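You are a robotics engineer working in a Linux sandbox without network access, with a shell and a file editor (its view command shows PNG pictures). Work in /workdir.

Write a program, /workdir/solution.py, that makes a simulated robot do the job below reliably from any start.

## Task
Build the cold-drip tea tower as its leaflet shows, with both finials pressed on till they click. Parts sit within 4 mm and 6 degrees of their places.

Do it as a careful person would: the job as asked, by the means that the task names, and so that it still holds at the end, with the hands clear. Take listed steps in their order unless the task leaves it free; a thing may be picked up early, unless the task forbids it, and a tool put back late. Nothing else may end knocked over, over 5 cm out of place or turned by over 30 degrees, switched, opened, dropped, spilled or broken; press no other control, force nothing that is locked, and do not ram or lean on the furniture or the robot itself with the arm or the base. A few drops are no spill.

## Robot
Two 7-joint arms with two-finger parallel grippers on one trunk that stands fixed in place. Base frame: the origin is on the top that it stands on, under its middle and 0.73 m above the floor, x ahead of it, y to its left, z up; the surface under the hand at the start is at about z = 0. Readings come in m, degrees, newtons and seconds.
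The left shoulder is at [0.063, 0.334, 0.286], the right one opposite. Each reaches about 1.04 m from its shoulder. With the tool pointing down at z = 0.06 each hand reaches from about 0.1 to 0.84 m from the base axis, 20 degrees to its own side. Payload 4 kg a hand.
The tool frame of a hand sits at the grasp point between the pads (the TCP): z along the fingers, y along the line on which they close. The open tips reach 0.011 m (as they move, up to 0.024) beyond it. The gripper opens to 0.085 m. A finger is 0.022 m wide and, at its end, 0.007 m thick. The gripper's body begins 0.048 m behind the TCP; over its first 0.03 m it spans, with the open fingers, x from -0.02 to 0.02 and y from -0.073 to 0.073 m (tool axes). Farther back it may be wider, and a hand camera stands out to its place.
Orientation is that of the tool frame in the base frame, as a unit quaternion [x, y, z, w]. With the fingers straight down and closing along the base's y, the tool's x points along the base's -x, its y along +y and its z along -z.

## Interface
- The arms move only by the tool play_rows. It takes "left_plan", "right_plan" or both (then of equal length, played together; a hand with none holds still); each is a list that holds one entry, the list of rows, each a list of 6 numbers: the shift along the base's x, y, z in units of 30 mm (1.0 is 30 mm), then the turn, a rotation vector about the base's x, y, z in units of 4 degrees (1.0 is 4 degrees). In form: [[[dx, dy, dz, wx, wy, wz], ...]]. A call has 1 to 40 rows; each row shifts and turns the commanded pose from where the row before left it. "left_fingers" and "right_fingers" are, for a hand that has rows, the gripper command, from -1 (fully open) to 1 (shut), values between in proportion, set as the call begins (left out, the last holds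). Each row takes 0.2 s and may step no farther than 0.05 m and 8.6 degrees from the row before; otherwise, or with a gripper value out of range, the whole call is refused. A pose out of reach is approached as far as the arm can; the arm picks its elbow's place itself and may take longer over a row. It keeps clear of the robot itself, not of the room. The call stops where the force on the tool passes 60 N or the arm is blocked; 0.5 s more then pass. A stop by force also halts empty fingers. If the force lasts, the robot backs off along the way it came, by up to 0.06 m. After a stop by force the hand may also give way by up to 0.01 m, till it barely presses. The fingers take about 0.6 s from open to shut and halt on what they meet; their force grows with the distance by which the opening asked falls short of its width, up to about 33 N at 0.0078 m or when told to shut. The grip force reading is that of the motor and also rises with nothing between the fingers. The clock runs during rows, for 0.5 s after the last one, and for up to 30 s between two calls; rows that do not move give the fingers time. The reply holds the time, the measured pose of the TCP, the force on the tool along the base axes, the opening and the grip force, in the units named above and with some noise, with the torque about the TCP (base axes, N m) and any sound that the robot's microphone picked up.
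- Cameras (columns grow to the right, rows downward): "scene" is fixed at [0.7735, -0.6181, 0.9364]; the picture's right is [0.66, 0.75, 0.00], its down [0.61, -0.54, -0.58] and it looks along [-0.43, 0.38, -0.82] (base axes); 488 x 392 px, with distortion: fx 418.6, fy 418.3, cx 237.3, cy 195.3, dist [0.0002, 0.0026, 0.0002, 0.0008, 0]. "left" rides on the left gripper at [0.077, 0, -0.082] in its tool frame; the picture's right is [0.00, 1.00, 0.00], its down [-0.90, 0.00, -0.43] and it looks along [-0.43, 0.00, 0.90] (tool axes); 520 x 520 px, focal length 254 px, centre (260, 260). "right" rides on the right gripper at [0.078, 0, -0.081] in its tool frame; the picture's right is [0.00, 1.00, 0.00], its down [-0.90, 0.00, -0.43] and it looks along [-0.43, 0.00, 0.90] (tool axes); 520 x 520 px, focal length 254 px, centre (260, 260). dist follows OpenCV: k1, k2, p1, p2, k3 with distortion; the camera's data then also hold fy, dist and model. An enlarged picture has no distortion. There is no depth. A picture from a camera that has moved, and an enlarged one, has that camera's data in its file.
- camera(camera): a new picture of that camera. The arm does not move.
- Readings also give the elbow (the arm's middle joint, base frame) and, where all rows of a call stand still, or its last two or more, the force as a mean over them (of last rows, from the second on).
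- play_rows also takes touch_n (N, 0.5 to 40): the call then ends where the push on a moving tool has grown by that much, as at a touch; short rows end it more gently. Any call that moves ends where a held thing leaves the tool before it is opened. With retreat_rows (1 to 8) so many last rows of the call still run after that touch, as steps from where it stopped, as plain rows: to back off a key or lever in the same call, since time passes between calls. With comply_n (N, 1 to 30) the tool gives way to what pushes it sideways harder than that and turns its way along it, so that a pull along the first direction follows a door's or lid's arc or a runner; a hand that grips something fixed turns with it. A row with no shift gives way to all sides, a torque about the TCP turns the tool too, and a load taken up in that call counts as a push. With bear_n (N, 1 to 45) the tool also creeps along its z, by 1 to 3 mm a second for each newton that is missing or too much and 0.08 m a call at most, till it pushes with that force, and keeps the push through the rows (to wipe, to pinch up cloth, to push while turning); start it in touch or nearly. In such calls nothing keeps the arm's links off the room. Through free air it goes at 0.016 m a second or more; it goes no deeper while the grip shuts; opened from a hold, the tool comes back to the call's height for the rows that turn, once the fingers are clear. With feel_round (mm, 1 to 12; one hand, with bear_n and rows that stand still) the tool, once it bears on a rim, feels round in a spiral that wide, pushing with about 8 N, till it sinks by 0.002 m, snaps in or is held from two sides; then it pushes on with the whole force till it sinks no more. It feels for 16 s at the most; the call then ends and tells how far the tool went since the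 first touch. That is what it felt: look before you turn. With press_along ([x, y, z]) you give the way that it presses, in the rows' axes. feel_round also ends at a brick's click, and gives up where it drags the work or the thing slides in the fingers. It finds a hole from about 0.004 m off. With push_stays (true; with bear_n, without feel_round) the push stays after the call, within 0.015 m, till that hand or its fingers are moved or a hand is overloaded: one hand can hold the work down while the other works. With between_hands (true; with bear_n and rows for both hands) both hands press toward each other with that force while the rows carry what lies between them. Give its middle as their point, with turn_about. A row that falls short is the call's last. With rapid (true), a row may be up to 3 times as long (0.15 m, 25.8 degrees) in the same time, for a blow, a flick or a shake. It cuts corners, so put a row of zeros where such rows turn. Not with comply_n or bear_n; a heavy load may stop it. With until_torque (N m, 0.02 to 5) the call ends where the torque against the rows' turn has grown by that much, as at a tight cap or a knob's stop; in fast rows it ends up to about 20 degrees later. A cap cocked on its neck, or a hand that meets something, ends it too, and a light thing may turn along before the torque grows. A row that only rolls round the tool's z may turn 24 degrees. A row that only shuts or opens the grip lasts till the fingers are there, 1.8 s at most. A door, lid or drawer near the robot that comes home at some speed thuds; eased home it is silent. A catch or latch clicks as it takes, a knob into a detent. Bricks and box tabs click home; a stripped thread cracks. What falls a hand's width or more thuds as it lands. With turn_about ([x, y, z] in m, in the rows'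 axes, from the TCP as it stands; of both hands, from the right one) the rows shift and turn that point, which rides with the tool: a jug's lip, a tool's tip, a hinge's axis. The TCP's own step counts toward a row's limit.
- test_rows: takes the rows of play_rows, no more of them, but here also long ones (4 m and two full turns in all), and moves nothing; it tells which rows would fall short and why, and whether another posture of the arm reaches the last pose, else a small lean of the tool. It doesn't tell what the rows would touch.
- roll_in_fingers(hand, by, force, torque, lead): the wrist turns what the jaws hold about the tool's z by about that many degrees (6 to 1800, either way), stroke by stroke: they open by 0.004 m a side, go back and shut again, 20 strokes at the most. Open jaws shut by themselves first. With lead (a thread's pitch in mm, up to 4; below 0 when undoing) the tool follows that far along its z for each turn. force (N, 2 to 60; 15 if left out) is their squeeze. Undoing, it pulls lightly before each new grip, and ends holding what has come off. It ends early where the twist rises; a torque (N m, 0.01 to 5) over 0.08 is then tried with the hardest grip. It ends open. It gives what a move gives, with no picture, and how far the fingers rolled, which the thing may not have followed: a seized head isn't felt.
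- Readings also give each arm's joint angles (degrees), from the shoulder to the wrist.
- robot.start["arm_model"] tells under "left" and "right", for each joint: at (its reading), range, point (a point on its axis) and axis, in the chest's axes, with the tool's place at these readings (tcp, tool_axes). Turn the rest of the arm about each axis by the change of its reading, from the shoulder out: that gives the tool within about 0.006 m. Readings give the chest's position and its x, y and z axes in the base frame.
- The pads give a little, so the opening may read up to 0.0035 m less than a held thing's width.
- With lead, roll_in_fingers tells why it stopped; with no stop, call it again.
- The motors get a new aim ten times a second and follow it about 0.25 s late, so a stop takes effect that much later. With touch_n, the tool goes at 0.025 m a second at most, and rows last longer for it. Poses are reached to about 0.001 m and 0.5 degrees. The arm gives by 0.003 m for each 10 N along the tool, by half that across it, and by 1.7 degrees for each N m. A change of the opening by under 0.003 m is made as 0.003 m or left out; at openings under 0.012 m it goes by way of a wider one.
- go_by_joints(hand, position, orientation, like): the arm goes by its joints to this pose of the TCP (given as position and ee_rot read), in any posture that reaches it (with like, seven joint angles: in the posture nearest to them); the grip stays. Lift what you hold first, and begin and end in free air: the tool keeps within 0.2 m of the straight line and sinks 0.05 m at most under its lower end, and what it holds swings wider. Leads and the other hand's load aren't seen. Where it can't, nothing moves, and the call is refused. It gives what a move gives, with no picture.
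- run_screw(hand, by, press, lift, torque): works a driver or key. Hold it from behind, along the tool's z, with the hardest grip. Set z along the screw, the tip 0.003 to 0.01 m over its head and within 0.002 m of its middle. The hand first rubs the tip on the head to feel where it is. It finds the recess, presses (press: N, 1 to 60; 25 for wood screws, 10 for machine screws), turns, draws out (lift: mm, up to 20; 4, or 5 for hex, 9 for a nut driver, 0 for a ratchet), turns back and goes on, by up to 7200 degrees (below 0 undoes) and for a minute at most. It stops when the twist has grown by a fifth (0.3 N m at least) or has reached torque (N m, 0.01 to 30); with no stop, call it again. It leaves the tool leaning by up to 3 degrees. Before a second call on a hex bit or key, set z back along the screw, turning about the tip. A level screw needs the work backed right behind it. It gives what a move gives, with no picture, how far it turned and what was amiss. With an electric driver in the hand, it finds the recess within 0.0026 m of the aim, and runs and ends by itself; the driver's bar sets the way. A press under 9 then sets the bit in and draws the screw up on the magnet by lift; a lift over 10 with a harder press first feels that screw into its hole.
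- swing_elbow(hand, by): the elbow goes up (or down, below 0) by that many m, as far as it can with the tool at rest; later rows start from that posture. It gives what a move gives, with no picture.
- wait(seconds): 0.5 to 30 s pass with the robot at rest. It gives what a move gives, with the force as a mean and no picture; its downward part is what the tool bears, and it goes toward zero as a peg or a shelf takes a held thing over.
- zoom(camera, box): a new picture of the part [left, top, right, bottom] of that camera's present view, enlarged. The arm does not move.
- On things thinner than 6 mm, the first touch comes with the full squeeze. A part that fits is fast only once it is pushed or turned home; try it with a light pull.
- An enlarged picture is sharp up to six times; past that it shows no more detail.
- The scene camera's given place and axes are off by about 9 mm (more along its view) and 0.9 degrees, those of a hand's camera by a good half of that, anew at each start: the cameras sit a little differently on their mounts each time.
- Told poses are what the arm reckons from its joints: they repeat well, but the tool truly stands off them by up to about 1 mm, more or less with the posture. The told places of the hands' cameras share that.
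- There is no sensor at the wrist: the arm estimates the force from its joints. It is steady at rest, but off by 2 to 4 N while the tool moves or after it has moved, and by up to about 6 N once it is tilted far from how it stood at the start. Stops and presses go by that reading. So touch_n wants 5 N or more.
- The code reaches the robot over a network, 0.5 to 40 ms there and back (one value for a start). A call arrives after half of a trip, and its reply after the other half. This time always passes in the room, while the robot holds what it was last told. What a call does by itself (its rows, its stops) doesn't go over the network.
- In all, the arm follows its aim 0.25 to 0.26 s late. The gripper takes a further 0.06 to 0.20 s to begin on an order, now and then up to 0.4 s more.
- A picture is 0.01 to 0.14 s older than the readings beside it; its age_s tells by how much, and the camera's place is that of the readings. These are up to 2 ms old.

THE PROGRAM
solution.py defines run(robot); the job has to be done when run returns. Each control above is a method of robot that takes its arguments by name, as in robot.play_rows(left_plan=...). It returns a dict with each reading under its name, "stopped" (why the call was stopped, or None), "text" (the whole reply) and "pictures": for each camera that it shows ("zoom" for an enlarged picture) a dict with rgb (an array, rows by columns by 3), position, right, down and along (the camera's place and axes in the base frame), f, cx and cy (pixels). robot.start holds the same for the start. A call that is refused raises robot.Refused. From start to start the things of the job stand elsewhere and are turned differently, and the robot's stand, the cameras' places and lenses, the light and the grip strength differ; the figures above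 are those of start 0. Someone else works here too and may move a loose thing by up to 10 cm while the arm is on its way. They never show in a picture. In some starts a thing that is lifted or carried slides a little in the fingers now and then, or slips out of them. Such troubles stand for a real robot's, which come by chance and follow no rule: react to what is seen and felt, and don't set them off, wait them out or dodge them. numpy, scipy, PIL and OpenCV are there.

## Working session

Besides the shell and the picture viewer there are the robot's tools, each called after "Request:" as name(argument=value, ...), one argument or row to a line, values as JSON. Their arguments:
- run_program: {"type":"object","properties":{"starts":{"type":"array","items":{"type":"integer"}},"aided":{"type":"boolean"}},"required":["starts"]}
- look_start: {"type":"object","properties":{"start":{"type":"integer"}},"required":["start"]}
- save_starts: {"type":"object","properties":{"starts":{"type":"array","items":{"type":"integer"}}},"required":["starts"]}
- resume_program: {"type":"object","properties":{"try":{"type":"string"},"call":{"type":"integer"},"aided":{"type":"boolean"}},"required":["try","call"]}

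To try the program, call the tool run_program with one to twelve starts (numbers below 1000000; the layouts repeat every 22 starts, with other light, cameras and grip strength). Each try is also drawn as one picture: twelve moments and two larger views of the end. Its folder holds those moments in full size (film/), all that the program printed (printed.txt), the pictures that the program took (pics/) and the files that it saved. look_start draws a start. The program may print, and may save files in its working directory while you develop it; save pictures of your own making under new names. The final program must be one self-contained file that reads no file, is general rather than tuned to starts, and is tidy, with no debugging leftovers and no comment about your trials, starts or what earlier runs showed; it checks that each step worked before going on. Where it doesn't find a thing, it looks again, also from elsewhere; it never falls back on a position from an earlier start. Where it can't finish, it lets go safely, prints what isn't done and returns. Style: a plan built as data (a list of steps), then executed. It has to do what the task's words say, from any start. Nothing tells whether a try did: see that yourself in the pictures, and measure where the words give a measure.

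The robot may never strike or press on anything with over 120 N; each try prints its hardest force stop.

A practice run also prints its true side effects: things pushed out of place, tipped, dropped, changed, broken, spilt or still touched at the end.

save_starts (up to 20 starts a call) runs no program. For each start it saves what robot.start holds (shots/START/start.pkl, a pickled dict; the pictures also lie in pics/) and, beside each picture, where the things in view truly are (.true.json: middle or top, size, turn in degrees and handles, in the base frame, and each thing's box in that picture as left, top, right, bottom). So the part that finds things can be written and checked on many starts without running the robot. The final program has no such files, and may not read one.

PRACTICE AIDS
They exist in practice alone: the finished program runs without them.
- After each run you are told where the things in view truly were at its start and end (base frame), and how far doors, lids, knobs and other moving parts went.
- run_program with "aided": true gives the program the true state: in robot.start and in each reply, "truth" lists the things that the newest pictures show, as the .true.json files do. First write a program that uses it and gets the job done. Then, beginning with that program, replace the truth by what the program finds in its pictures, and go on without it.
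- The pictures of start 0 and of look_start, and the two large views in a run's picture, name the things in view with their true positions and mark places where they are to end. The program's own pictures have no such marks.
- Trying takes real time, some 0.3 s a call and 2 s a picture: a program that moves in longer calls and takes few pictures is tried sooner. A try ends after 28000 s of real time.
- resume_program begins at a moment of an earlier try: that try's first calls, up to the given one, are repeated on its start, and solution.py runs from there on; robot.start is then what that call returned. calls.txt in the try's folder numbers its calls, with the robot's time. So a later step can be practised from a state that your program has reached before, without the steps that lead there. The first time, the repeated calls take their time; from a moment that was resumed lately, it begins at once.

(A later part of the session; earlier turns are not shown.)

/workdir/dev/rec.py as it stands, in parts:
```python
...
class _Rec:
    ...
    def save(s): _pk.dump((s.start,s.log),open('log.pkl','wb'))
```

```bash
cd /workdir/dev; cat src/40_bench.py
```

```text
# ---------------------------------------------------------------- the bench and what stands on it

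TABLE_DEPTH = 800
LOOSE_HEIGHT = 130                # nothing loose stands taller than this


def carpet(height):
    """A block over the whole table."""
    return Block(frame_at([0, 0, height - 500]), (3000, 3000, 500))


@dataclass
class Bench:
    """What is known of the table and of the things on it."""
    arms: list
    edge: np.ndarray = None       # on the table's front edge, x along it, y away from the wall
    leaflet: Thing = None
    base: Thing = None
    holders: list = field(default_factory=list)
    loose: list = field(default_factory=list)
    built: dict = field(default_factory=dict)
    used_spots: list = field(default_factory=list)
    mistaken: list = field(default_factory=list)      # parts that were missed in their places during this step

    def fixtures(self):
        """The blocks of what stands fast on the table."""
        blocks = MAST + [block for arm in self.arms for block in arm.pedestal()]
        if self.leaflet:
            length, width, _ = LEAFLET.slab
            blocks.append(box(self.leaflet.frame, [0, 0, -14], (length + 6, width + 8, 20)))
            blocks.append(box(frame_at(self.leaflet.foot, self.leaflet.heading), [90, 0, -10], (35, width, 130)))
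        return blocks

    def bounds(self):
        """The blocks of the wall and of the stretch of the table that holds other people's things."""
        if self.edge is None:
            return []
        return [box(self.edge, [0, -TABLE_DEPTH - 215, 500], (2000, 200, 1000)),
                box(self.edge, [-1000, -430, 40], (840, 250, 40))]

    def on_table(self, points, margin=0):
        """Whether each point is over the stretch of the table that belongs to the job."""
        along, out, _ = np.moveaxis(within(self.edge, points), -1, 0)
        return (np.abs(along - 340) < 480 - margin) & (np.abs(out + TABLE_DEPTH / 2) < TABLE_DEPTH / 2 - margin)

    def tower(self):
        return [self.base, *self.built.values()]

    def things(self):
        return [thing for thing in [*self.tower(), *self.holders, *self.loose] if thing]

    def forget_setbacks(self):
        for record in [self.mistaken] + [arm.barred for arm in self.arms]:
            record.clear()

    def other(self, arm):
        return next(a for a in self.arms if a is not arm)

    def park_pose(self, arm):
        """Where an idle arm waits: the left one beside the table, the right one over the leaflet."""
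        along = 0 if self.edge is None else heading_of(self.edge[:3, 0])
        return arm.from_polar([380, along + (65 if arm.name == "left" else 14), 430, 0, 0])

    def obstacles(self, arm, without=None, parked=True):
        """All that an arm has to keep clear of, but for the table top."""
        other = self.other(arm)
        return (self.fixtures() + self.bounds() + other.blocks(self.park_pose(other) if parked else other.pose)
                + [block for thing in self.things() if thing is not without for block in thing.blocks()])

    def supports(self, step):
        """The parts that take the part of a step, by the x of their places."""
        if step.on is BASE:
            return {0: self.base}
        return {done.x: thing for done, thing in self.built.items() if done.kind is step.on and step.x in (0, done.x)}

    def seat(self, step):
        """Where the part of a step has to go, as the parts under it stand."""
        supports = self.supports(step)
        feet = np.array([thing.foot + self.base.frame[:3, 0] * (step.x - x) for x, thing in supports.items()])
        heading = self.base.heading
        if len(supports) == 2:
            heading = heading_of(supports[PEG_X].foot - supports[-PEG_X].foot)
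        return frame_at([*feet.mean(0)[:2], self.base.foot[2] + step.z], heading)


# ---------------------------------------------------------------- choosing grasps and paths

TILTS = (0, -15, 15, -30, 30, -42)
STEEP_TILTS = (22, 38, 44, -50, -58)


def ready_opening(kind):
    """How far the fingers open to reach round a part and to let go of it."""
    return min(FULL_OPENING, kind.width + 18)


def slide_room(kind):
    """How far an upright part can slide down before it leaves the fingers."""
    return kind.height - kind.grip_low


def lift_height(thing):
    """How far over its grasp the hand is clear of a part, and the part of its holder."""
    if thing.lying:
        return 50
    return max(slide_room(thing.kind) + 22, 60)


def resting(thing):
    """The frame in which a part that is let go comes to rest: the nearest of its stances."""
    lean, z = min(thing.kind.stances, key=lambda stance: abs(stance[0] - thing.lean) + abs(stance[1] - thing.foot[2]))
    return frame_at([*thing.foot[:2], z], heading_of(thing.axis) if lean else thing.heading, lean)


def grasps(thing):
    """The hand poses that take hold of a part, and costs for how far they are from its plainest grasp."""
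    kind, tip = thing.kind, finger_tip(thing.kind.width)
    turns = (0, 180) if kind.slab or thing.lying else range(0, 360, 15)
    if kind is FINIAL and thing.lying:          # it can also be gripped askew, or by its ends
        turns += (-20, 20, 160, 200, 90, 270)
    lower_down = (0, 26, 52) if thing.lying and kind in COLUMNS else (0,)
    poses, costs = [], []
    for turn, tilt, down in itertools.product(turns, TILTS if thing.upright else TILTS + STEEP_TILTS, lower_down):
        aside = np.clip(tilt / 7.5, -4, 4)
        cosine, side_drop = np.cos(np.radians(tilt)), (11 - abs(aside)) * abs(np.sin(np.radians(tilt)))
        askew = abs(level(thing.heading + turn + 90) @ thing.axis)
        if thing.upright:
            depth = 6
            point = thing.foot + thing.axis * (kind.grip_low + depth * cosine + side_drop)
            costs.append((tilt / 20) ** 2 + 10 * askew)
        else:
            point = thing.foot + thing.axis * (kind.pinched_at(turn % 180 == 90) - down)
            depth = min((min(point[2], kind.width / 2) - (4 if thing.tumbled else 2) - side_drop) / cosine, 15)
            costs.append((tilt / 50) ** 2 + askew + down / 10)
        poses.append(pose_with([aside, 0, tip - depth], point, thing.heading + turn, tilt))
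    return np.array(poses), np.array(costs)


def upright_tilt(grip):
    """The hand's tilt at which a part, held so, stands upright."""
    return np.degrees(np.arctan2(-grip[0, 2], -grip[2, 2]))


def placements(kind, grip, seat):
    """The hand poses that put a part, held so, upright on a seat."""
    headings = heading_of(seat[:3, 0]) + np.arange(0, 360, 180 if kind.slab else 15)
    return np.array([pose_with(grip[:3, 3], seat[:3, 3], heading, upright_tilt(grip)) for heading in headings])


def awkwardness(arm, poses, opening, rise, blocks):
    """A cost for working at each pose and up to a height over it; infinite where that can't be done."""
    column = np.stack([raised(poses, height) for height in np.linspace(0, rise, 4)], 1)
    room, hand = arm.joint_room(column).min(1), hand_spheres(opening)
    for barred in arm.barred:
        apart = np.column_stack([(poses - barred)[:, :2], wrap(poses - barred)[:, 3:]])
        room[(np.abs(apart) < (25, 25, 20, 8)).all(1)] = 0
    cost = np.full(len(poses), np.inf)
    able = np.flatnonzero(room > 0)
    if len(able):
        spread = column[able].reshape(-1, 5)
        gap = np.minimum(hand_gap(spread, hand, blocks), arm.link_gap(spread, blocks)).reshape(len(able), -1).min(1)
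        gap = np.minimum(gap, hand_gap(poses[able], hand, [carpet(0)]) + 8)
        _, lift, _, _, bend, twist = arm.posture(poses[able])[0].T
        cost[able] = np.where(gap < 2.5, np.inf, 20 / np.clip(gap, 2.5, 30) + 8 / (np.minimum(room[able], 30) + 2)
                              + (twist / 130) ** 2 + (np.minimum(lift - 10, 0) / 20) ** 2
                              + (np.minimum(bend - 50, 0) / 15) ** 2)
    return cost


def placement_costs(bench, arm, thing, grip, seat):
    poses = placements(thing.kind, grip, seat)
    if abs(poses[0, 4]) > 92:
        return poses, np.full(len(poses), np.inf)
    rise = max(thing.kind.plunge + 35, lift_height(Thing(thing.kind, seat)) - 10)
    costs = awkwardness(arm, poses, ready_opening(thing.kind), rise, bench.obstacles(arm, thing))
    return poses, costs + (poses[:, 4] / 60) ** 2


def holds(bench, thing):
    """The holds (cost, arm, grasp) that can be taken on a part, the best first."""
    found, (poses, oddness) = [], grasps(thing)
    for arm in bench.arms:
        costs = awkwardness(arm, poses, ready_opening(thing.kind), lift_height(thing), bench.obstacles(arm, thing))
        found += [(cost, arm, pose) for cost, pose in zip(costs + oddness, poses) if np.isfinite(cost)]
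    return sorted(found, key=lambda hold: hold[0])


def turning_holds(bench, thing, lean):
    """The holds (cost, arm, grasp, the hand's tilt) by which a part can be put on the table with this lean."""
    found = []
    for cost, arm, grasp in holds(bench, thing):
        grip, as_it_is = grip_of(grasp, thing), abs(thing.lean - lean) < 10
        tilt = grasp[4] if as_it_is else min(wrap(upright_tilt(grip) + np.array([lean, -lean])), key=abs)
        if abs(tilt) < 68 and (as_it_is or abs(grip[1, 2]) < 0.05):
            found.append((cost + (tilt / 40) ** 2, arm, grasp, tilt))
    return sorted(found, key=lambda hold: hold[0])


def best_way(bench, things, seat):
    """The best way (cost, thing, arm, grasp) to take one of these parts and put it on a seat, or None."""
    found, onward = [], {}
    for thing in things:
        for cost, arm, grasp in holds(bench, thing) if thing.grips_true else []:
            grip = grip_of(grasp, thing)
            key = thing, arm, round(upright_tilt(grip)), round(np.linalg.norm(grip[:3, 3]) / 10)
            if key not in onward:
                onward[key] = placement_costs(bench, arm, thing, grip, seat)[1].min()
            if np.isfinite(onward[key]):
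                found.append((cost + onward[key], thing, arm, grasp))
    return min(found, key=lambda way: way[0], default=None)


def free_spots(bench, thing, few, used):
    """The few best spots (cost, point) to put a part down on: roomy ones, near, and away from those already used."""
    cells = GRID[::10, ::10]
    spots = np.vstack([thing.middle * [1, 1, 0], cells[bench.on_table(cells, 70) & (cells[..., 0] > 60)]])
    blocks = bench.fixtures() + bench.bounds() + [block for other in bench.things() if other is not thing
                                                  for block in other.blocks()]
    room = np.min([block.distance(spots + UP * 20) for block in blocks], axis=0) - thing.kind.radius
    costs = np.maximum(100 - room, 0) / 40 + np.linalg.norm(spots - thing.middle, axis=1) / 150
    costs += 4 * sum(np.linalg.norm(spots - spot, axis=1) < 70 for spot in used)
    return [(costs[i], spots[i]) for i in np.argsort(costs) if room[i] > 25][:few]


def shifts(bench, thing, stance, few):
    """Ways (cost, arm, grasp, hand pose) to put a part on one of a few spots in a stance; the best first."""
    found, spots = {}, free_spots(bench, thing, few, bench.used_spots if stance[0] else [])
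    height = Thing(thing.kind, frame_at(UP * stance[1], 0, stance[0])).middle[2]
    places = list(itertools.product(range(len(spots)), range(0, 360, 30)))
    for cost, arm, grasp, tilt in turning_holds(bench, thing, stance[0])[:5] if spots else []:
        held = Thing(thing.kind, grip_of(grasp, thing))
        turned = -heading_of(tool_axes(np.array([0, 0, 0, 0, tilt])) @ held.axis) if stance[0] else 0
        poses = np.array([pose_with(held.middle, spots[i][1] + UP * height, turn + turned, tilt) for i, turn in places])
        costs = cost + awkwardness(arm, poses, ready_opening(thing.kind), 60, bench.obstacles(arm, thing))
        for (i, turn), total, pose in zip(places, costs, poses):
            outcome = i, turn if stance[0] else 0
            if total + spots[i][0] < found.get(outcome, [np.inf])[0]:
                found[outcome] = total + spots[i][0], arm, grasp, pose
    return sorted(found.values(), key=lambda way: way[0])


def way_back(bench, arm):
    """The pose that puts a held part back in its place off the tower, or else likewise on a free spot."""
    held, thing = Thing(arm.held.kind, arm.grip), Thing(arm.held.kind, tool_frame(arm.source) @ arm.grip)
    spots, height = free_spots(bench, thing, 12, [thing.middle * [1, 1, 0]]), np.ptp(thing.points[:, 2]) / 2
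    places = list(itertools.product(spots, range(0, 360, 30)))
    poses = np.array([arm.source] + [pose_with(held.middle, spot + UP * height, turn, arm.source[4])
                                     for (_, spot), turn in places])
    costs = awkwardness(arm, poses, ready_opening(thing.kind), 60, bench.obstacles(arm))
    off_tower = np.linalg.norm((thing.middle - bench.base.foot)[:2]) > PEG_X + 8
    return poses[np.argmin(costs + ([-20 if off_tower else np.inf] + [cost for (cost, _), _ in places]))]


def best_shift(bench, thing, seat, last=False):
    """The best way (cost, thing, arm, grasp, hand pose) to put a part down so that it can be seated, or None.

    A part is stood up; if that is hard where it lies, it is first laid down another way, unless this is the last go.
    """
    start = thing.frame

    def followed_up(ways):
        for cost, arm, grasp, pose in ways:
            thing.frame = resting(Thing(thing.kind, tool_frame(pose) @ grip_of(grasp, thing)))
            onward = best_way(bench, [thing], seat) or thing.lying and best_shift(bench, thing, seat, True)
            thing.frame = start
            if onward:
                yield cost + onward[0], thing, arm, grasp, pose

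    found = []
    for stance in sorted(thing.kind.stances):
        lays = 0 < stance[0] < 180 and not (last or thing.upright or any(way[0] < 15 for way in found))
        if stance == (0, 0) or lays:
            ways = shifts(bench, thing, stance, 2 if last else 30)
            found += itertools.islice(followed_up(ways[:80]), 1 if last else 8)
    return min(found, key=lambda way: way[0], default=None)


def vantage(bench, arm, point, turn, tilt, distance, clear_of):
    """A pose, over a height and as near as can be to the wished one, from which the camera sees a point."""
    wishes = np.array(list(itertools.product(range(-100, 101, 25), range(-30, 31, 15), (0, 50, 100))))
    bearing = heading_of(point - arm.shoulder)
    poses = np.array([pose_with([60, 0, distance + back - 82], point, bearing + a, b) for a, b, back in wishes])
    costs = awkwardness(arm, poses, arm.opening, 0, bench.obstacles(arm) + [carpet(clear_of)])
    costs += (((wishes - [turn, tilt, 0]) / [25, 15, 60]) ** 2).sum(1) + np.where(poses[:, 0] > -20, 0, np.inf)
    if np.isinf(costs.min()):
        raise NoPath(f"the {arm.name} hand cannot look there")
    return poses[costs.argmin()]


def grown_ways(start, end, clear, chance):
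    """Chains of polar corners from start to end, found by growing two trees of clear legs towards each other."""
    scale = np.array([1, 8, 1, 2, 4])
    low = [200, min(start[1], end[1]) - 25, LOOSE_HEIGHT, -170, -50]
    high = [750, max(start[1], end[1]) + 25, 520, 170, 30]

    def nearest(tree, corner):
        return min(tree, key=lambda branch: np.linalg.norm((branch[-1] - corner) * scale))

    def pruned(corners):
        """The corners without those that can be cut."""
        far = next(i for i in range(len(corners) - 1, 0, -1) if i == 1 or clear([corners[0], corners[i]]))
        return corners[:1] + (pruned(corners[far:]) if far < len(corners) - 1 else corners[-1:])

    trees = [[start]], [[end]]
    for side in (0, 1) * 250:
        aim = chance.uniform(low, high)
        branch = nearest(trees[side], aim)
        step = (aim - branch[-1]) * (chance.uniform(size=5) < 0.7)
        corner = branch[-1] + step * min(chance.uniform(60, 300) / (np.linalg.norm(step * scale) + 1), 1)
        if clear([branch[-1], corner]):
            trees[side].append(branch + [corner])
            other = nearest(trees[1 - side], corner)
            if clear([corner, other[-1]]):
                yield pruned((branch + [corner] + other[::-1])[::1 - 2 * side])


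def route(arm, goal, hand, blocks):
    """Poses, a row apart, that lead the arm and its load clear of the blocks to a goal; None if there are none.

    Between its ends the way keeps above all that may stand loose on the table.
    Where the elbow would drift too far for the room at the goal, it ends early, in a place to put the elbow up.
    """
    start, end, ends = arm.polar(arm.pose), arm.polar(goal), np.array([arm.pose, goal])
    blocks, cruise = blocks + [carpet(0)], LOOSE_HEIGHT + 40 + (arm.held.kind.grip_low if arm.held else 0)
    end_elbows, end_gaps = np.array([arm.chain(arm.joints)[0][3], arm.posture(goal)[1]]), hand_gap(ends, hand, blocks)
    least_room = min(0, arm.joint_room(ends).min() - 1)
    least_link_gap = min(10, arm.link_gap(ends, blocks, end_elbows).min() - 3)

    def over(corner, z):
        """The corner, raised towards z as far as the arm can follow."""
        for height in np.arange(max(z, corner[2]), corner[2], -20):
            if arm.joint_room(arm.from_polar([*corner[:2], height, *corner[3:]])) > 0:
                return np.array([*corner[:2], height, *corner[3:]])
        return corner

    def free(poses, elbows=None):
        """Whether each pose has the wanted gap, or near the ends as much as they have."""
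        away = np.linalg.norm(poses[:, None, :3] - ends[:, :3], axis=2)
        needed = np.minimum((end_gaps - 1.5 + 0.12 * np.maximum(away - 50, 0)).min(1), wanted)
        return (hand_gap(poses, hand, blocks) >= needed) & (arm.link_gap(poses, blocks, elbows) >= least_link_gap)

    def clear(corners):
        poses = arm.sweep(corners)
        between = np.linalg.norm(poses[:, None, :2] - ends[:, :2], axis=2).min(1) > 70
        return ((poses[between, 2] > cruise - 1).all() and arm.joint_room(poses).min() >= least_room
                and free(poses).all())

    def followed(corners):
        """A cost for the rows that are left over or for a drifted elbow, and the rows to go through these corners."""
        rows = arm.sweep(corners)
        fine = np.vstack([np.linspace(a, b, 3, endpoint=False) for a, b in itertools.pairwise(rows)] + [rows[-1:]])
        joints, elbows = arm.follow(fine)
        passed = np.logical_and.accumulate(free(fine[:len(elbows)], elbows)).sum()
        drift = abs(joints[-1, 2]) if passed == len(fine) else np.inf
        if drift < arm.most_drift(joints[-1], goal, blocks):
            return 0, rows
        roomy = hand_gap(rows, hand, blocks) > 25
        for i in range((passed - 1) // 3, 2, -1):
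            if roomy[i] and abs(joints[3 * i, 2]) > 8 and arm.can_unfold(joints[3 * i], rows[i], hand, blocks):
                return len(rows) - 1 - i, rows[:i + 1]
        return 2 * drift, rows

    plain = [[start, end]] + [[start, over(start, z), over(end, z), end] for z in range(int(cruise), 520, 40)]
    for seed, wanted in enumerate((30, 14, 10)):
        grown, ways = grown_ways(start, end, clear, np.random.default_rng(seed)), []
        for cost, rows in map(followed, itertools.islice(filter(clear, itertools.chain(plain, grown)), 14)):
            if cost < 6:
                return rows
            ways += [(cost, rows)] * bool(np.isfinite(cost))
        if ways:
            return min(ways, key=lambda way: way[0])[1]
    return None
```

```bash
cd /workdir/dev; cat src/50_view.py
```

```text
# ---------------------------------------------------------------- pictures

class View:
    """A picture from a hand's camera, with the place of that hand."""

    def __init__(self, picture, arm):
        self.arm, self.reading = arm, arm.frame
        self.fingers = finger_blocks(arm.frame, arm.opening)
        self.load = arm.held.blocks() if arm.held else []
        self.rgb = np.asarray(picture["rgb"], np.uint8)
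        self.focal, self.centre = picture["f"], np.array([picture["cx"], picture["cy"]]) - 0.5
        self.told = np.eye(4)
        self.told[:3, :3] = Rotation.from_matrix(
            np.column_stack([picture["right"], picture["down"], picture["along"]])).as_matrix()
        self.told[:3, 3] = 1000 * np.array(picture["position"])

    @property
    def frame(self):
        return self.arm.datum @ self.told @ self.arm.mount

    @property
    def tool(self):
        return self.arm.datum @ self.told @ np.linalg.inv(self.arm.camera)

    @property
    def eye(self):
        return self.frame[:3, 3]

    def project(self, points):
        local = within(self.frame, points)
        return local[..., :2] / np.maximum(local[..., 2:], 1) * self.focal + self.centre

    def shows(self, pixels, margin=0):
        return ((pixels > margin) & (pixels < np.array(self.rgb.shape[1::-1]) - 1 - margin)).all(-1)

    def colours(self, points):
        """The picture's colours where a table of points shows."""
        pixels = self.project(points).astype(np.float32)
        return cv2.remap(self.rgb.astype(np.float32), pixels, None, cv2.INTER_LINEAR, borderMode=cv2.BORDER_REPLICATE)


# ---------------------------------------------------------------- fitting outlines to edges

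PAD_WEIGHT = 20                   # the pads' edges count much, as no error of the arm enters them


def dotted(lines, spacing):
    """Points along straight lines, and the lines' directions at them."""
    points, directions = [], []
    for a, b in lines:
        count = round(np.linalg.norm(b - a) / spacing)
        points += [a + (b - a) * (i + 0.5) / count for i in range(count)]
        directions += [unit(b - a)] * count
    return points, directions


def outline(kind, eye):
    """Points on the edges of a part as seen from the eye, and the edges' directions, in its own frame."""
    lines, spacing = [], np.clip(kind.radius / 6, 1.5, 4)
    if kind.slab:
        length, width, height = kind.slab
        corners = np.array([[length, width, 0], [-length, width, 0], [-length, -width, 0], [length, -width, 0]])
        for a, b in zip(corners, np.roll(corners, 1, 0)):
            lines += [(a, b), (a + UP * height, b + UP * height), (a, a + UP * height)]
    tiers = [(*low, *high, 0) for low, high in itertools.pairwise(kind.profile) if high[1] > low[1]]
    for r0, z0, r1, z1, x in tiers + [(r, kind.slab[2], r, top, x) for r, top, x in kind.pegs]:
        out = eye - [x, 0, z0]
        cosine = (r0 + (r1 - r0) * out[2] / (z1 - z0)) / max(np.hypot(*out[:2]), 1e-6)
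        if abs(cosine) < 0.95:
            for side in level(heading_of(out) + np.degrees(np.arccos(cosine)) * np.array([-1, 1])):
                lines.append((side * r0 + [x, 0, z0], side * r1 + [x, 0, z1]))
    points, directions = dotted(lines, spacing)
    bends = {bend: (before, after) for before, bend, after in zip(*(kind.profile[i:] for i in range(3)))}
    for ring in dict.fromkeys([*kind.rings, *bends]):
        count = max(16, round(2 * np.pi * ring[0] / spacing))
        rim, out, shown = circle(*ring, count=count), circle(1, 0, count=count), np.full(count, True)
        if ring not in kind.rings:      # a bend shows only where the surface turns from the eye
            slopes = np.diff([bends[ring][0], ring, bends[ring][1]], axis=0)
            shown = np.prod([((out * dz - UP * dr) * (eye - rim)).sum(1) for dr, dz in slopes], axis=0) < 0
        points += list(rim[shown])
        directions += list(np.cross(UP, out[shown]))
    return np.array(points), np.array(directions)


def visible_outline(thing, eye, blocks):
    """The points and directions of a thing's outline that neither it nor the blocks hide."""
    points, directions = outline(thing.kind, within(thing.frame, eye))
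    points, directions = placed(thing.frame, points), directions @ thing.frame[:3, :3].T
    hidden = points[:, 2] < -1
    for block in thing.blocks(min) if thing.kind.tint != "glass" else []:
        hidden |= block.hides(eye, points, -0.1)
    for block in blocks:
        hidden |= block.hides(eye, points, 0.6)
    return points[~hidden], directions[~hidden]


@dataclass
class Edges:
    """For points on an outline: the edges that a picture shows across it."""
    points: np.ndarray
    across: np.ndarray        # square to the outline and to the line of sight
    pixel: np.ndarray         # the size of a pixel at the point
    offsets: np.ndarray       # how far across the strongest few edges lie
    strengths: np.ndarray     # from 0 for grain to 1 for a plain edge

    @staticmethod
    def joined(parts):
        return Edges(*(np.concatenate(column) for column in zip(*(vars(part).values() for part in parts))))

    def lever(self, pivot):
        """How far each point moves across for a shift and for a turn about the pivot."""
        return np.hstack([self.across, np.radians(np.cross(self.points - pivot, self.across))])

    def match(self, moved, tolerance):
        """How well each edge meets its point, once the points have moved across by so much."""
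        width = np.hypot(tolerance, 0.6 * self.pixel)[:, None]
        return self.strengths * np.exp(-0.5 * ((self.offsets - moved[..., None]) / width) ** 2)


def find_edges(view, thing, blocks, reach):
    """Look for edges across as much of a thing's outline as shows."""
    hand = view.fingers + view.load * (thing is not view.arm.held)
    return edges_across(view, *visible_outline(thing, view.eye, blocks + hand), reach)


def pad_edges(view, reach):
    """Look for the edges of the open fingers' pads."""
    lines = [placed(view.tool, np.multiply(line, [1, side, 1])) for line in PAD_LINES for side in (-1, 1)]
    if edges := edges_across(view, *map(np.array, dotted(lines, 1.5)), reach):
        edges.strengths *= PAD_WEIGHT
    return edges


def edges_across(view, points, directions, reach, few=4):
    """The edges across an outline, up to a distance; None if too little of it is in the picture."""
    shown = view.shows(view.project(points), 3)
    if shown.sum() < 8:
        return None
    points, directions = points[shown], directions[shown]
    across = unit(np.cross(directions, points - view.eye))
    pixel = within(view.frame, points)[:, 2] / view.focal
    step = 0.6 * np.median(pixel)
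    blur = max(1.7, min(reach / 12, 0.8) / step)
    side = int(reach / step + 2 * blur + 2)
    line = points[:, None] + across[:, None] * (step * np.arange(-side, side + 1))[:, None]
    lines = [line + directions[:, None] * along * max(step, 0.25) for along in (-3, -1.5, 0, 1.5, 3)]
    colours = view.colours(np.vstack(lines)).reshape(len(lines), *line.shape).mean(0)
    slope = np.linalg.norm(gaussian_filter1d(colours, blur, axis=1, order=1, mode="nearest"), axis=2)
    left, middle, right = slope[:, :-2], slope[:, 1:-1], slope[:, 2:]
    places = np.arange(1 - side, side) + (left - right) / np.minimum(2 * (left + right - 2 * middle), -1e-9)
    grain = (0.4 + 0.008 * colours.mean(2)[:, 1:-1]) / blur * 1.5
    rival = maximum_filter1d(middle, 2 * int(3.5 * blur) + 1, axis=1) + 1e-6
    strengths = (middle > left) * (middle >= right) * middle ** 2 / (middle ** 2 + grain ** 2) * np.sqrt(middle / rival)
    best = np.argsort(-strengths, axis=1)[:, :few]
    return Edges(points, across, pixel, np.take_along_axis(np.clip(places, -side, side), best, 1) * step,
                 np.take_along_axis(strengths, best, 1))


def best_guess(edges, lever, tolerance):
    """Of many changes within their spreads, the one that brings the most points onto edges."""
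    count = lever.shape[1]
    guesses = qmc.Halton(count, seed=0).random(min(30 * 5 ** count, 2500)) * 2 - 1
    some = np.linspace(0, len(lever) - 1, min(len(lever), 300)).astype(int)
    fewer = Edges(*(column[some] for column in vars(edges).values()))
    return guesses[fewer.match(guesses @ lever[some].T, tolerance).max(2).sum(1).argmax()]


def settle(edges, lever, change, tolerances):
    """The change, in units of its own spread, that draws the points onto the edges nearest to them."""
    rows = np.arange(len(lever))
    for tolerance in tolerances:
        match = edges.match(lever @ change, tolerance)
        best = match.argmax(1)
        weights = match[rows, best] / (0.5 ** 2 + edges.pixel ** 2)
        change = np.linalg.solve((lever.T * weights) @ lever + np.eye(len(change)),
                                 (lever.T * weights) @ edges.offsets[rows, best])
    return change


def moved(frame, pivot, change):
    """The frame after a shift and a turn about the pivot, both along the base's axes."""
    return frame_at(pivot) @ nudged(np.eye(4), change) @ frame_at(-pivot) @ frame


def fit(views, things, freedoms, blocks):
    """Move things as one till their outlines meet the edges in the views; how well they then do, from 0 to 1.

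    Each row of freedoms is a shift and a turn by which the things may be off.
    """
    freedoms, kind = np.array(freedoms, float), things[0].kind
    shifts, turns = np.linalg.norm(freedoms.reshape(-1, 2, 3), axis=2).T
    size = (shifts + np.radians(turns) * max(kind.radius, kind.height / 2)).max()
    for reach in (size + 1, min(size, 3), 1.5):
        found = [find_edges(view, thing, blocks + solid_blocks(t for t in things if t is not thing), reach)
                 for thing in things for view in views]
        if not any(found):
            return 0.0
        edges, pivot = Edges.joined(filter(None, found)), things[0].middle
        lever = edges.lever(pivot) @ freedoms.T
        tolerance = max(reach / 7, 0.3)
        change = best_guess(edges, lever, tolerance) if reach > size else np.zeros(len(freedoms))
        change = settle(edges, lever, change, np.geomspace(tolerance, max(tolerance / 2, 0.25), 6))
        for thing in things:
            thing.frame = moved(thing.frame, pivot, change @ freedoms)
    return edges.match(lever @ change, 0.4).max(1).sum() / (len(lever) + 5)


def sliding(reach, turn=0):
    """The freedoms of a thing that stays on its level."""
    return [[reach, 0, 0, 0, 0, 0], [0, reach, 0, 0, 0, 0]] + [[0, 0, 0, 0, 0, turn]] * bool(turn)


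def fit_best(views, thing, tries, blocks):
    """Fit a thing from several starts (frame, freedoms, handicap) and keep the best; how well that fits."""
    results = []
    for thing.frame, freedoms, handicap in tries:
        quality = fit(views, [thing], freedoms, blocks)
        results.append((quality - handicap, quality, thing.frame))
    _, quality, thing.frame = max(results, key=lambda result: result[0])
    return quality


def end_for_end(frame, length):
    return nudged(frame, np.array([0, 0, length, 0, 180, 0]))


def tumbling(thing, reach):
    """The freedoms of a part that may also be higher or lower and lean any way."""
    turn = 42 * reach / max(thing.kind.radius, thing.kind.height / 2)
    axes = thing.frame[:3, :3 if thing.kind.slab else 2].T
    return sliding(reach) + [[0, 0, reach * 0.6, 0, 0, 0]] + [[0, 0, 0, *axis * turn] for axis in axes]


def fit_tumbled(views, thing, reach, blocks):
    """Fit a rod that may be at any height and have any lean; with a long reach, also farther along or end for end."""
    if reach >= 8:
        ways = [thing.frame, end_for_end(thing.frame, thing.kind.height)]
        fit_best(views, thing, [(way @ frame_at(UP * shift), tumbling(thing, reach), 0.05 * bool(shift))
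                                for way in ways if way[2, 2] > -0.3 for shift in (-14, 0, 14)], blocks)
    quality = fit(views, [thing], tumbling(thing, min(reach, 4)), blocks)
    if thing.lying:
        thing.frame = aimed(thing.foot - UP * min(thing.points[:, 2].min(), 0), thing.axis)
    return quality


def fit_resting(views, thing, reach, blocks, others=()):
    """Fit a part that rests in one of its stances, from its frame and from these other ones."""
    kind, frames = thing.kind, [thing.frame, *others]
    if reach >= 8 and thing.lying:
        frames.append(moved(thing.frame, thing.middle, np.array([0, 0, 0, 0, 0, 180])))
    upright, lying = sliding(reach, reach * 0.7 * bool(kind.slab)), sliding(reach, min(70 * reach / kind.height, 16))
    tries = [(frame, upright if abs(frame[2, 2]) > 0.9 else lying, 0.08 * (frame[2, 2] < -0.9)) for frame in frames]
    return fit_best(views, thing, tries, blocks)


def fit_loose(views, thing, reach, blocks):
    """Fit a part on the table or a holder; a fallen column has its peg at the end where the views show brass."""
    fitter = fit_tumbled if thing.kind in RODS and thing.tumbled else fit_resting
    quality = fitter(views, thing, reach, blocks)
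    if not (views and reach >= 8 and thing.kind in COLUMNS and abs(thing.axis[2]) < 0.3):
        return quality
    body = thing.kind.profile[1][1]
    peg = np.array([circle(2.5, body + z, count=6) for z in range(4, 14, 2)])

    def yellowness(frame):
        logs = np.log([view.colours(placed(frame, peg)) + 4 for view in views])
        return np.mean(logs[..., 1] - logs[..., 2])

    thing.frame = max(thing.frame, end_for_end(thing.frame, body), key=yellowness)
    return fitter(views, thing, 4, blocks)


def fit_any_way(views, thing, reach, blocks):
    """Fit a small part in all its stances and headings, and again round the best place."""
    for spread in (reach, reach / 2):
        ways = [stood(thing.kind, stance, thing.middle, thing.heading + turn)
                for stance in thing.kind.stances for turn in range(0, 360, 30 if stance[0] % 180 else 360)]
        quality = fit_resting(views, thing, spread, blocks, ways)
    return quality


def fit_held(view, arm):
    """Fit the part in the fingers: it is as it was gripped, unless a slide or a swing explains the view better.

    Returns whether it plainly shows; a finial, which turns easily between the pads, also has to be straight.
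    """
    thing, across = arm.held, view.tool[:3, 1]
    thing.frame = view.tool @ arm.grip
    pads = placed(view.tool, UP * (finger_tip(thing.kind.width) - 8))
    still, slide = [*0.5 * across, 0, 0, 0], [0, 0, 5, 0, 0, 0]
    swing = [*np.cross(np.radians(8 * across), thing.middle - pads), *8 * across]
    tries = [(thing.frame, [still], 0)]
    for drop in range(-8, min(slide_room(thing.kind), 34), 8):
        slid = frame_at(-UP * drop) @ thing.frame
        tries += [(slid, [still, slide], 0.03 + 0.002 * abs(drop)), (slid, [still, slide, swing], 0.2)]
    quality = fit_best([view], thing, tries, [])
    arm.grip = np.linalg.inv(view.tool) @ thing.frame
    return quality > 0.66 and thing.lean < 7 if thing.kind is FINIAL else quality > thing.kind.plain


def shown_share(view, thing, blocks):
    """The share of a thing's outline that the view shows."""
    points = visible_outline(thing, view.eye, blocks + view.fingers + view.load)[0]
    return view.shows(view.project(points), 3).sum() / max(len(visible_outline(thing, view.eye, [])[0]), 1)


def match_readings(arm, views):
    """Work out the lever and the fixed shift by which the camera's told place differs from the tool's."""
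    rows = np.vstack([np.hstack([view.reading[:3, :3], np.eye(3)]) for view in views] + [0.1 * np.eye(6)[3:]])
    gaps = np.concatenate([(view.told - view.reading)[:3, 3] for view in views] + [np.zeros(3)])
    arm.camera[:3, 3], shift = np.split(np.linalg.lstsq(rows, gaps, rcond=None)[0], 2)
    arm.datum = frame_at(-shift)


def calibrate(arm, views, thing, blocks):
    """Work out how the arm's camera truly sits, from views of the open fingers and of one thing.

    Returns how well the worse of the two then meets the edges, from 0 to 1.
    """
    spread, freedoms = np.diag([16, 16, 20, 0.5, 0.5, 0.5]), np.array(sliding(15, 3))

    def lever(view, edges, loose):
        own = -edges.lever(view.eye) @ np.kron(np.eye(2), view.frame[:3, :3]) @ spread
        return np.hstack([own, edges.lever(thing.middle) @ freedoms.T * loose])

    def gathered(reach, pad_reach):
        found = [(view, pad_edges(view, pad_reach), 0) for view in views if pad_reach]
        found += [(view, find_edges(view, thing, blocks, reach), 1) for view in views if reach]
        found = [each for each in found if each[1]]
        return Edges.joined(edges for _, edges, _ in found), np.vstack([lever(*each) for each in found])

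    def guess_shift(reach):
        edges, levers = gathered(0, reach)
        shift = best_guess(edges, levers[:, :3] * reach / 22, reach / 10) * reach / 22
        arm.mount = nudged(arm.mount, np.append(shift, [0, 0, 0]) @ spread)

    def draw_in(reaches, pad_reach):
        for reach in reaches:
            change = settle(*gathered(reach, pad_reach), np.zeros(9), np.geomspace(reach / 2, reach / 6, 10))
            arm.mount = nudged(arm.mount, change[:6] @ spread)
            thing.frame = moved(thing.frame, thing.middle, change[6:] @ freedoms)

    guess_shift(22)
    fit(views, [thing], freedoms, blocks)
    draw_in((14, 9, 6, 4), 0)
    guess_shift(5)
    draw_in((6, 4, 3, 2), 2)
    pads = gathered(0, 2)[0]
    pad_quality = pads.match(np.zeros(len(pads.points)), 0.4).max(1).mean() / PAD_WEIGHT
    return min(fit(views, [thing], sliding(1), blocks), pad_quality)
```

```bash
cd /workdir/dev; cat src/55_find.py; ls ../runs | head -40
```

```text
# ---------------------------------------------------------------- finding things by their colour

# Brightness, red against green and green against blue, as logarithms against the table's, and their spreads.
SHADES = [
    ("table", (0, 0, 0), (0.15, 0.03, 0.045)),
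    ("table", (-0.3, 0.05, 0.05), (0.2, 0.035, 0.05)),
    ("beech", (0.2, -0.06, -0.06), (0.08, 0.02, 0.03)),
    ("glass", (-0.14, -0.13, -0.13), (0.14, 0.06, 0.055)),
    ("slate", (-0.47, -0.2, -0.32), (0.18, 0.035, 0.04)),
    ("walnut", (-0.48, 0.17, 0.02), (0.24, 0.06, 0.12)),
    ("walnut", (-0.2, 0.04, -0.18), (0.16, 0.06, 0.08)),
    ("brass", (-0.2, 0.06, 0.55), (0.45, 0.15, 0.25)),
    ("leaves", (-0.92, -0.23, -0.13), (0.2, 0.06, 0.08)),
    ("paper", (0.35, -0.19, -0.3), (0.25, 0.04, 0.05)),
    ("paper", (0.1, -0.17, -0.27), (0.3, 0.05, 0.06)),
    ("other", (-0.8, -0.1, -0.15), (0.6, 0.25, 0.25)),
]
TINTS = sorted({tint for tint, _, _ in SHADES})
# The tints that speak for each look; a glint on glass is as white as paper.
LOOKS = {tint: {tint} for tint in TINTS} | {"glass": {"glass", "paper"}, "not wood": {*TINTS} - {"table", "beech"}}
VOTES = np.array([[tint in tints for tints in LOOKS.values()] for tint in TINTS], float)
CELL, LAYER = 4, 8
GRID = np.mgrid[-240:900:CELL, -760:520:CELL, :1][..., 0].transpose(1, 2, 0).astype(float)


def tint_shares(view, blocks):
    """For each pixel the share, in percent, that each tint has in it; all zero where one of the blocks shows."""
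    logs = np.log(cv2.GaussianBlur(view.rgb.astype(np.float32), None, 0.7) + 4)
    shades = np.dstack([logs.mean(2), logs[..., 0] - logs[..., 1], logs[..., 1] - logs[..., 2]])
    wooden = (np.abs(shades - [5.2, 0.3, 0.4]) < [0.85, 0.2, 0.2]).all(2)
    shares = np.zeros((*wooden.shape, len(TINTS)), np.float32)
    if wooden.any():
        shades -= np.median(shades[wooden], axis=0)
        for tint, mean, spread in SHADES:
            odds = np.exp(-0.5 * (((shades - mean) / spread) ** 2).sum(2)) / np.prod(spread) ** 0.7
            shares[..., TINTS.index(tint)] += odds + 1e-3 * (tint == "other")
        shares /= shares.sum(2, keepdims=True)
    pixels = (np.mgrid[:104, :104].T + 0.5) * len(wooden) / 104
    rays = unit(np.dstack([pixels - view.centre, np.full((104, 104), view.focal)])) @ view.frame[:3, :3].T
    far = view.eye + rays * view.eye[2] / np.maximum(-rays[..., 2:], 0.1)
    hidden = np.any([block.hides(view.eye, far, 3) for block in view.fingers + view.load + blocks], axis=0)
    shares[cv2.resize(hidden.astype(np.uint8), wooden.shape, interpolation=cv2.INTER_NEAREST) > 0] = 0
    return np.round(100 * shares).astype(np.uint8)


def probes(kind, lying, stress=2):
    """Points in a part, with weights that sum to 1, and points just beside it, with weights that sum to -1.

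    The weights grow with a power of the part's radius there.
    """
    if kind.slab:
        spread = np.array(list(itertools.product(np.linspace(-1, 1, 8), np.linspace(-1, 1, 8))))
        rim = spread[np.abs(spread).max(1) == 1]
        flat = np.vstack([spread * np.subtract(kind.slab[:2], 5), rim * np.add(kind.slab[:2], 8)])
        weights = np.append(np.full(len(spread), 1 / len(spread)), np.full(len(rim), -1 / len(rim)))
        return np.column_stack([flat, np.full(len(flat), kind.slab[2])]), weights
    heights = np.linspace(2 if lying or kind.tint == "glass" else max(kind.grip_low - 8, 2), kind.height - 2, 8)
    radii = np.interp(heights, *np.transpose(kind.profile)[::-1])
    weights = radii ** stress / (radii ** stress).sum()
    rings = [*zip(0.6 * radii, heights, weights), *zip(radii + 8, heights, -weights * (1 - 0.3 * lying))]
    rings += [(3, -7, -0.15), (3, kind.height + 7, -0.15)] * lying
    return np.vstack([circle(r, z, count=8) for r, z, _ in rings]), np.repeat([ring[2] / 8 for ring in rings], 8)


class Survey:
    """What several views together show of the room over the table, besides some blocks that are known."""

    def __init__(self, views, blocks, screens=None):
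        self.views, self.screens = views, blocks if screens is None else screens
        self.shares = [tint_shares(view, blocks) for view in views]
        self.layers = {}

    def layer(self, tint, z):
        """Over GRID, how much the views speak for a tint at a height: from -0.3 to 0.7, and 0 where unseen."""
        z = LAYER * round(z / LAYER)
        if z not in self.layers:
            total = np.zeros((*GRID.shape[:2], len(TINTS)), np.float32)
            for view, shares in zip(self.views, self.shares):
                pixels = view.project(GRID + UP * z)
                shown = view.shows(pixels)
                columns, rows = np.round(pixels[shown]).astype(int).T
                total[shown] += shares[rows, columns]
            seen = total.sum(2, keepdims=True)
            votes = total @ VOTES
            self.layers[z] = np.round(100 * (votes - 0.3 * seen) / (seen + 100)).astype(np.int8)
        return self.layers[z][..., list(LOOKS).index(tint)] * np.float32(0.01)

    def table_edge(self):
        """The frame of the table's front edge, where the wood ends to the robot's left or ahead."""
        wood = (self.layer("table", 0) + self.layer("beech", 0)).ravel()
        seen = wood != 0
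        drops = []
        for heading in range(10, 120):
            strips = np.clip(GRID.reshape(-1, 3)[seen] @ level(heading) // CELL, 0, 160).astype(int)
            summed = np.cumsum(np.bincount(strips, wood[seen] + 0.1, 161))
            drops += [(2 * summed[i] - summed[i - 10] - summed[i + 10], heading, i + 1) for i in range(60, 150)]
        _, heading, strip = max(drops)
        return frame_at(level(heading) * strip * CELL, heading - 90)

    def candidates(self, kind, stance, allowed, few):
        """The few best places (score, thing) for a part that rests so, among the allowed cells of GRID."""
        lying = stance[0] % 180 != 0
        points, weights = probes(kind, lying)
        tint = "not wood" if lying and kind.tint in ("glass", "leaves") else kind.tint
        span = 360 if lying else 180 if kind.slab else 1
        frames = [stood(kind, stance, np.zeros(3), heading)
                  for heading in np.arange(0, span, np.clip(450 / max(kind.radius, kind.height / 2), 3, 15))]
        best, which, found = np.zeros(GRID.shape[:2]), np.zeros(GRID.shape[:2], int), []
        for index, frame in enumerate(frames):
            score = sum(weight * np.roll(self.layer(tint, point[2]), -np.rint(point[:2] / CELL).astype(int), (0, 1))
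                        for weight, point in zip(weights.tolist(), placed(frame, points)))
            better = allowed & (score > best)
            best[better], which[better] = score[better], index
        while len(found) < few and best.max() > 0.08:
            cell = np.unravel_index(best.argmax(), best.shape)
            thing = Thing(kind, frame_at(GRID[cell]) @ frames[which[cell]])
            found.append((best[cell], thing))
            best[np.linalg.norm(GRID - GRID[cell], axis=2) < max(30, 1.5 * min(kind.slab[:2] or [kind.radius]))] = 0
        return found

    def tumbled(self, thing):
        """Near a rod, the place and attitude (score, thing) for which the tints speak most."""
        kind, chance = thing.kind, np.random.default_rng(0)
        (points, weights), grip = probes(kind, True, 1), UP * kind.grip_lying
        tint = "not wood" if kind is NEEDLE else kind.tint
        volume = np.dstack([self.layer(tint, z) for z in range(0, LOOSE_HEIGHT, LAYER)])
        pivots, turns = np.tile(placed(thing.frame, grip), (1500, 1)), Rotation.identity(1500)
        for shift, turn in zip(np.geomspace(20, 1, 7), np.geomspace(90, 1.5, 7)):
            pivots = pivots + chance.normal(0, shift, pivots.shape)
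            turns = Rotation.from_rotvec(chance.normal(0, turn, pivots.shape), degrees=True) * turns
            spread = pivots[:, None] + (points - grip) @ turns.as_matrix().transpose(0, 2, 1)
            scores = weights @ map_coordinates(volume, ((spread - GRID[0, 0]) / [CELL, CELL, LAYER]).T, order=1)
            best = np.argsort(-scores)[:50].repeat(30)
            pivots, turns = pivots[best], turns[best]
        return scores.max(), Thing(kind, aimed(pivots[0], turns[0].apply(UP)) @ frame_at(-grip))

    def sharpest(self, point, few=7):
        """The few views that show a point the largest."""
        views = [view for view in self.views if view.shows(view.project(point), 10)
                 and not any(block.hides(view.eye, point) for block in view.fingers + self.screens)]
        return sorted(views, key=lambda view: np.linalg.norm(view.eye - point))[:few]

    def places(self, kind, few, allowed, any_way):
        """Likely places (score, thing) for a part, in its usual stance or in any way that it may have fallen."""
        places = [place for stance in kind.stances[:None if any_way else 1]
                  for place in self.candidates(kind, stance, allowed, few)]
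        if any_way and kind in RODS:
            places += [self.tumbled(thing) for _, thing in sorted(places, key=lambda place: -place[0])[:few]]
        return [place for place in places if place[0] > 0.15]

    def find(self, kinds, allowed, known, any_way, mistaken):
        """As many parts of these kinds as the views plainly show in the allowed cells, apart from the known things.

        A place counts for less each time that it has already proved mistaken.
        """
        rated, kinds, found = [], list(kinds), []
        for kind in dict.fromkeys(kinds):
            for score, thing in self.places(kind, kinds.count(kind) + 3, allowed, any_way):
                reach = np.clip(0.6 * kind.radius, 8, 16)
                quality = fit_loose(self.sharpest(thing.middle), thing, reach, self.screens)
                quality -= 0.1 * sum(old.kind is kind and thing.apart(old) < 10 for old in mistaken)
                if quality > 0.3:
                    rated.append((quality + score / 4 - 0.08 * thing.tumbled, thing))
        for _, thing in sorted(rated, key=lambda pair: -pair[0]):
            if thing.kind in kinds and not any(overlap(thing, other) for other in known + found):
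                kinds.remove(thing.kind)
                found.append(thing)
        return found


def overlap(a, b):
    """Whether two things would have to share their room; rods may lean on one another, or stand in the rack."""
    def inside(thing, other):
        points = np.linspace(thing.foot, thing.top, 9)
        if not {a.kind, b.kind} <= RODS | {RACK}:
            points = np.vstack([points, thing.points])
        return (np.min([block.distance(points) for block in other.blocks()], axis=0) < -3).sum()

    for part, holder in ((a, b), (b, a)):
        if holder.kind is REST:
            return False
        if holder.kind is RACK and part.kind in RODS:
            return inside(part, holder) > 2 * (part.foot[2] > 3)
    return inside(a, b) + inside(b, a) > 0
002_start1
004_start1
005_start1
006_start1
007_start1
008_start1
009_start1
010_start1
011_start1
012_start0
012_start10
012_start4
013_start0
013_start1
014_start3
015_start22
015_start23
015_start24
015_start25
015_start26
015_start27
015_start28
015_start29
015_start30
015_start31
015_start32
016_start23
016_start25
017_start23
017_start25
018_start22
018_start24
018_start25
018_start26
018_start27
018_start28
019_start22
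019_start24
020_start23
020_start25
```

```bash
cd /workdir; ls runs/002_start1/pics runs/004_start1/pics | head -80; ls pics; ls dev/*.png
```

```text
runs/002_start1/pics:
000_left.json
000_left.png
000_right.json
000_right.png
000_scene.json
000_scene.png

runs/004_start1/pics:
000_left.json
000_left.png
000_right.json
000_right.png
000_scene.json
000_scene.png
001_zoom.json
001_zoom.png
002_zoom.json
002_zoom.png
003_zoom.json
003_zoom.png
004_zoom.json
004_zoom.png
005_zoom.json
005_zoom.png
006_zoom.json
006_zoom.png
007_zoom.json
007_zoom.png
008_zoom.json
008_zoom.png
009_zoom.json
009_zoom.png
010_zoom.json
010_zoom.png
dev/a.png
dev/b.png
dev/mont0.png
dev/mont1.png
```

```bash
cd /workdir; python3 - <<'E'
from PIL import Image
import glob
fs=sorted(glob.glob('runs/004_start1/pics/*zoom.png'))
ims=[Image.open(f).convert('RGB') for f in fs]
print([i.size for i in ims])
W=Image.new('RGB',(520*4,520*3))
for k,i in enumerate(ims):
    W.paste(i.resize((520,int(520*i.size[1]/i.size[0]))),(520*(k%4),520*(k//4)))
W.save('dev/a.png')
E
```

```text
[(488, 392), (488, 392), (488, 392), (488, 392), (488, 392), (488, 392), (488, 392), (488, 392), (488, 392), (488, 392)]
```

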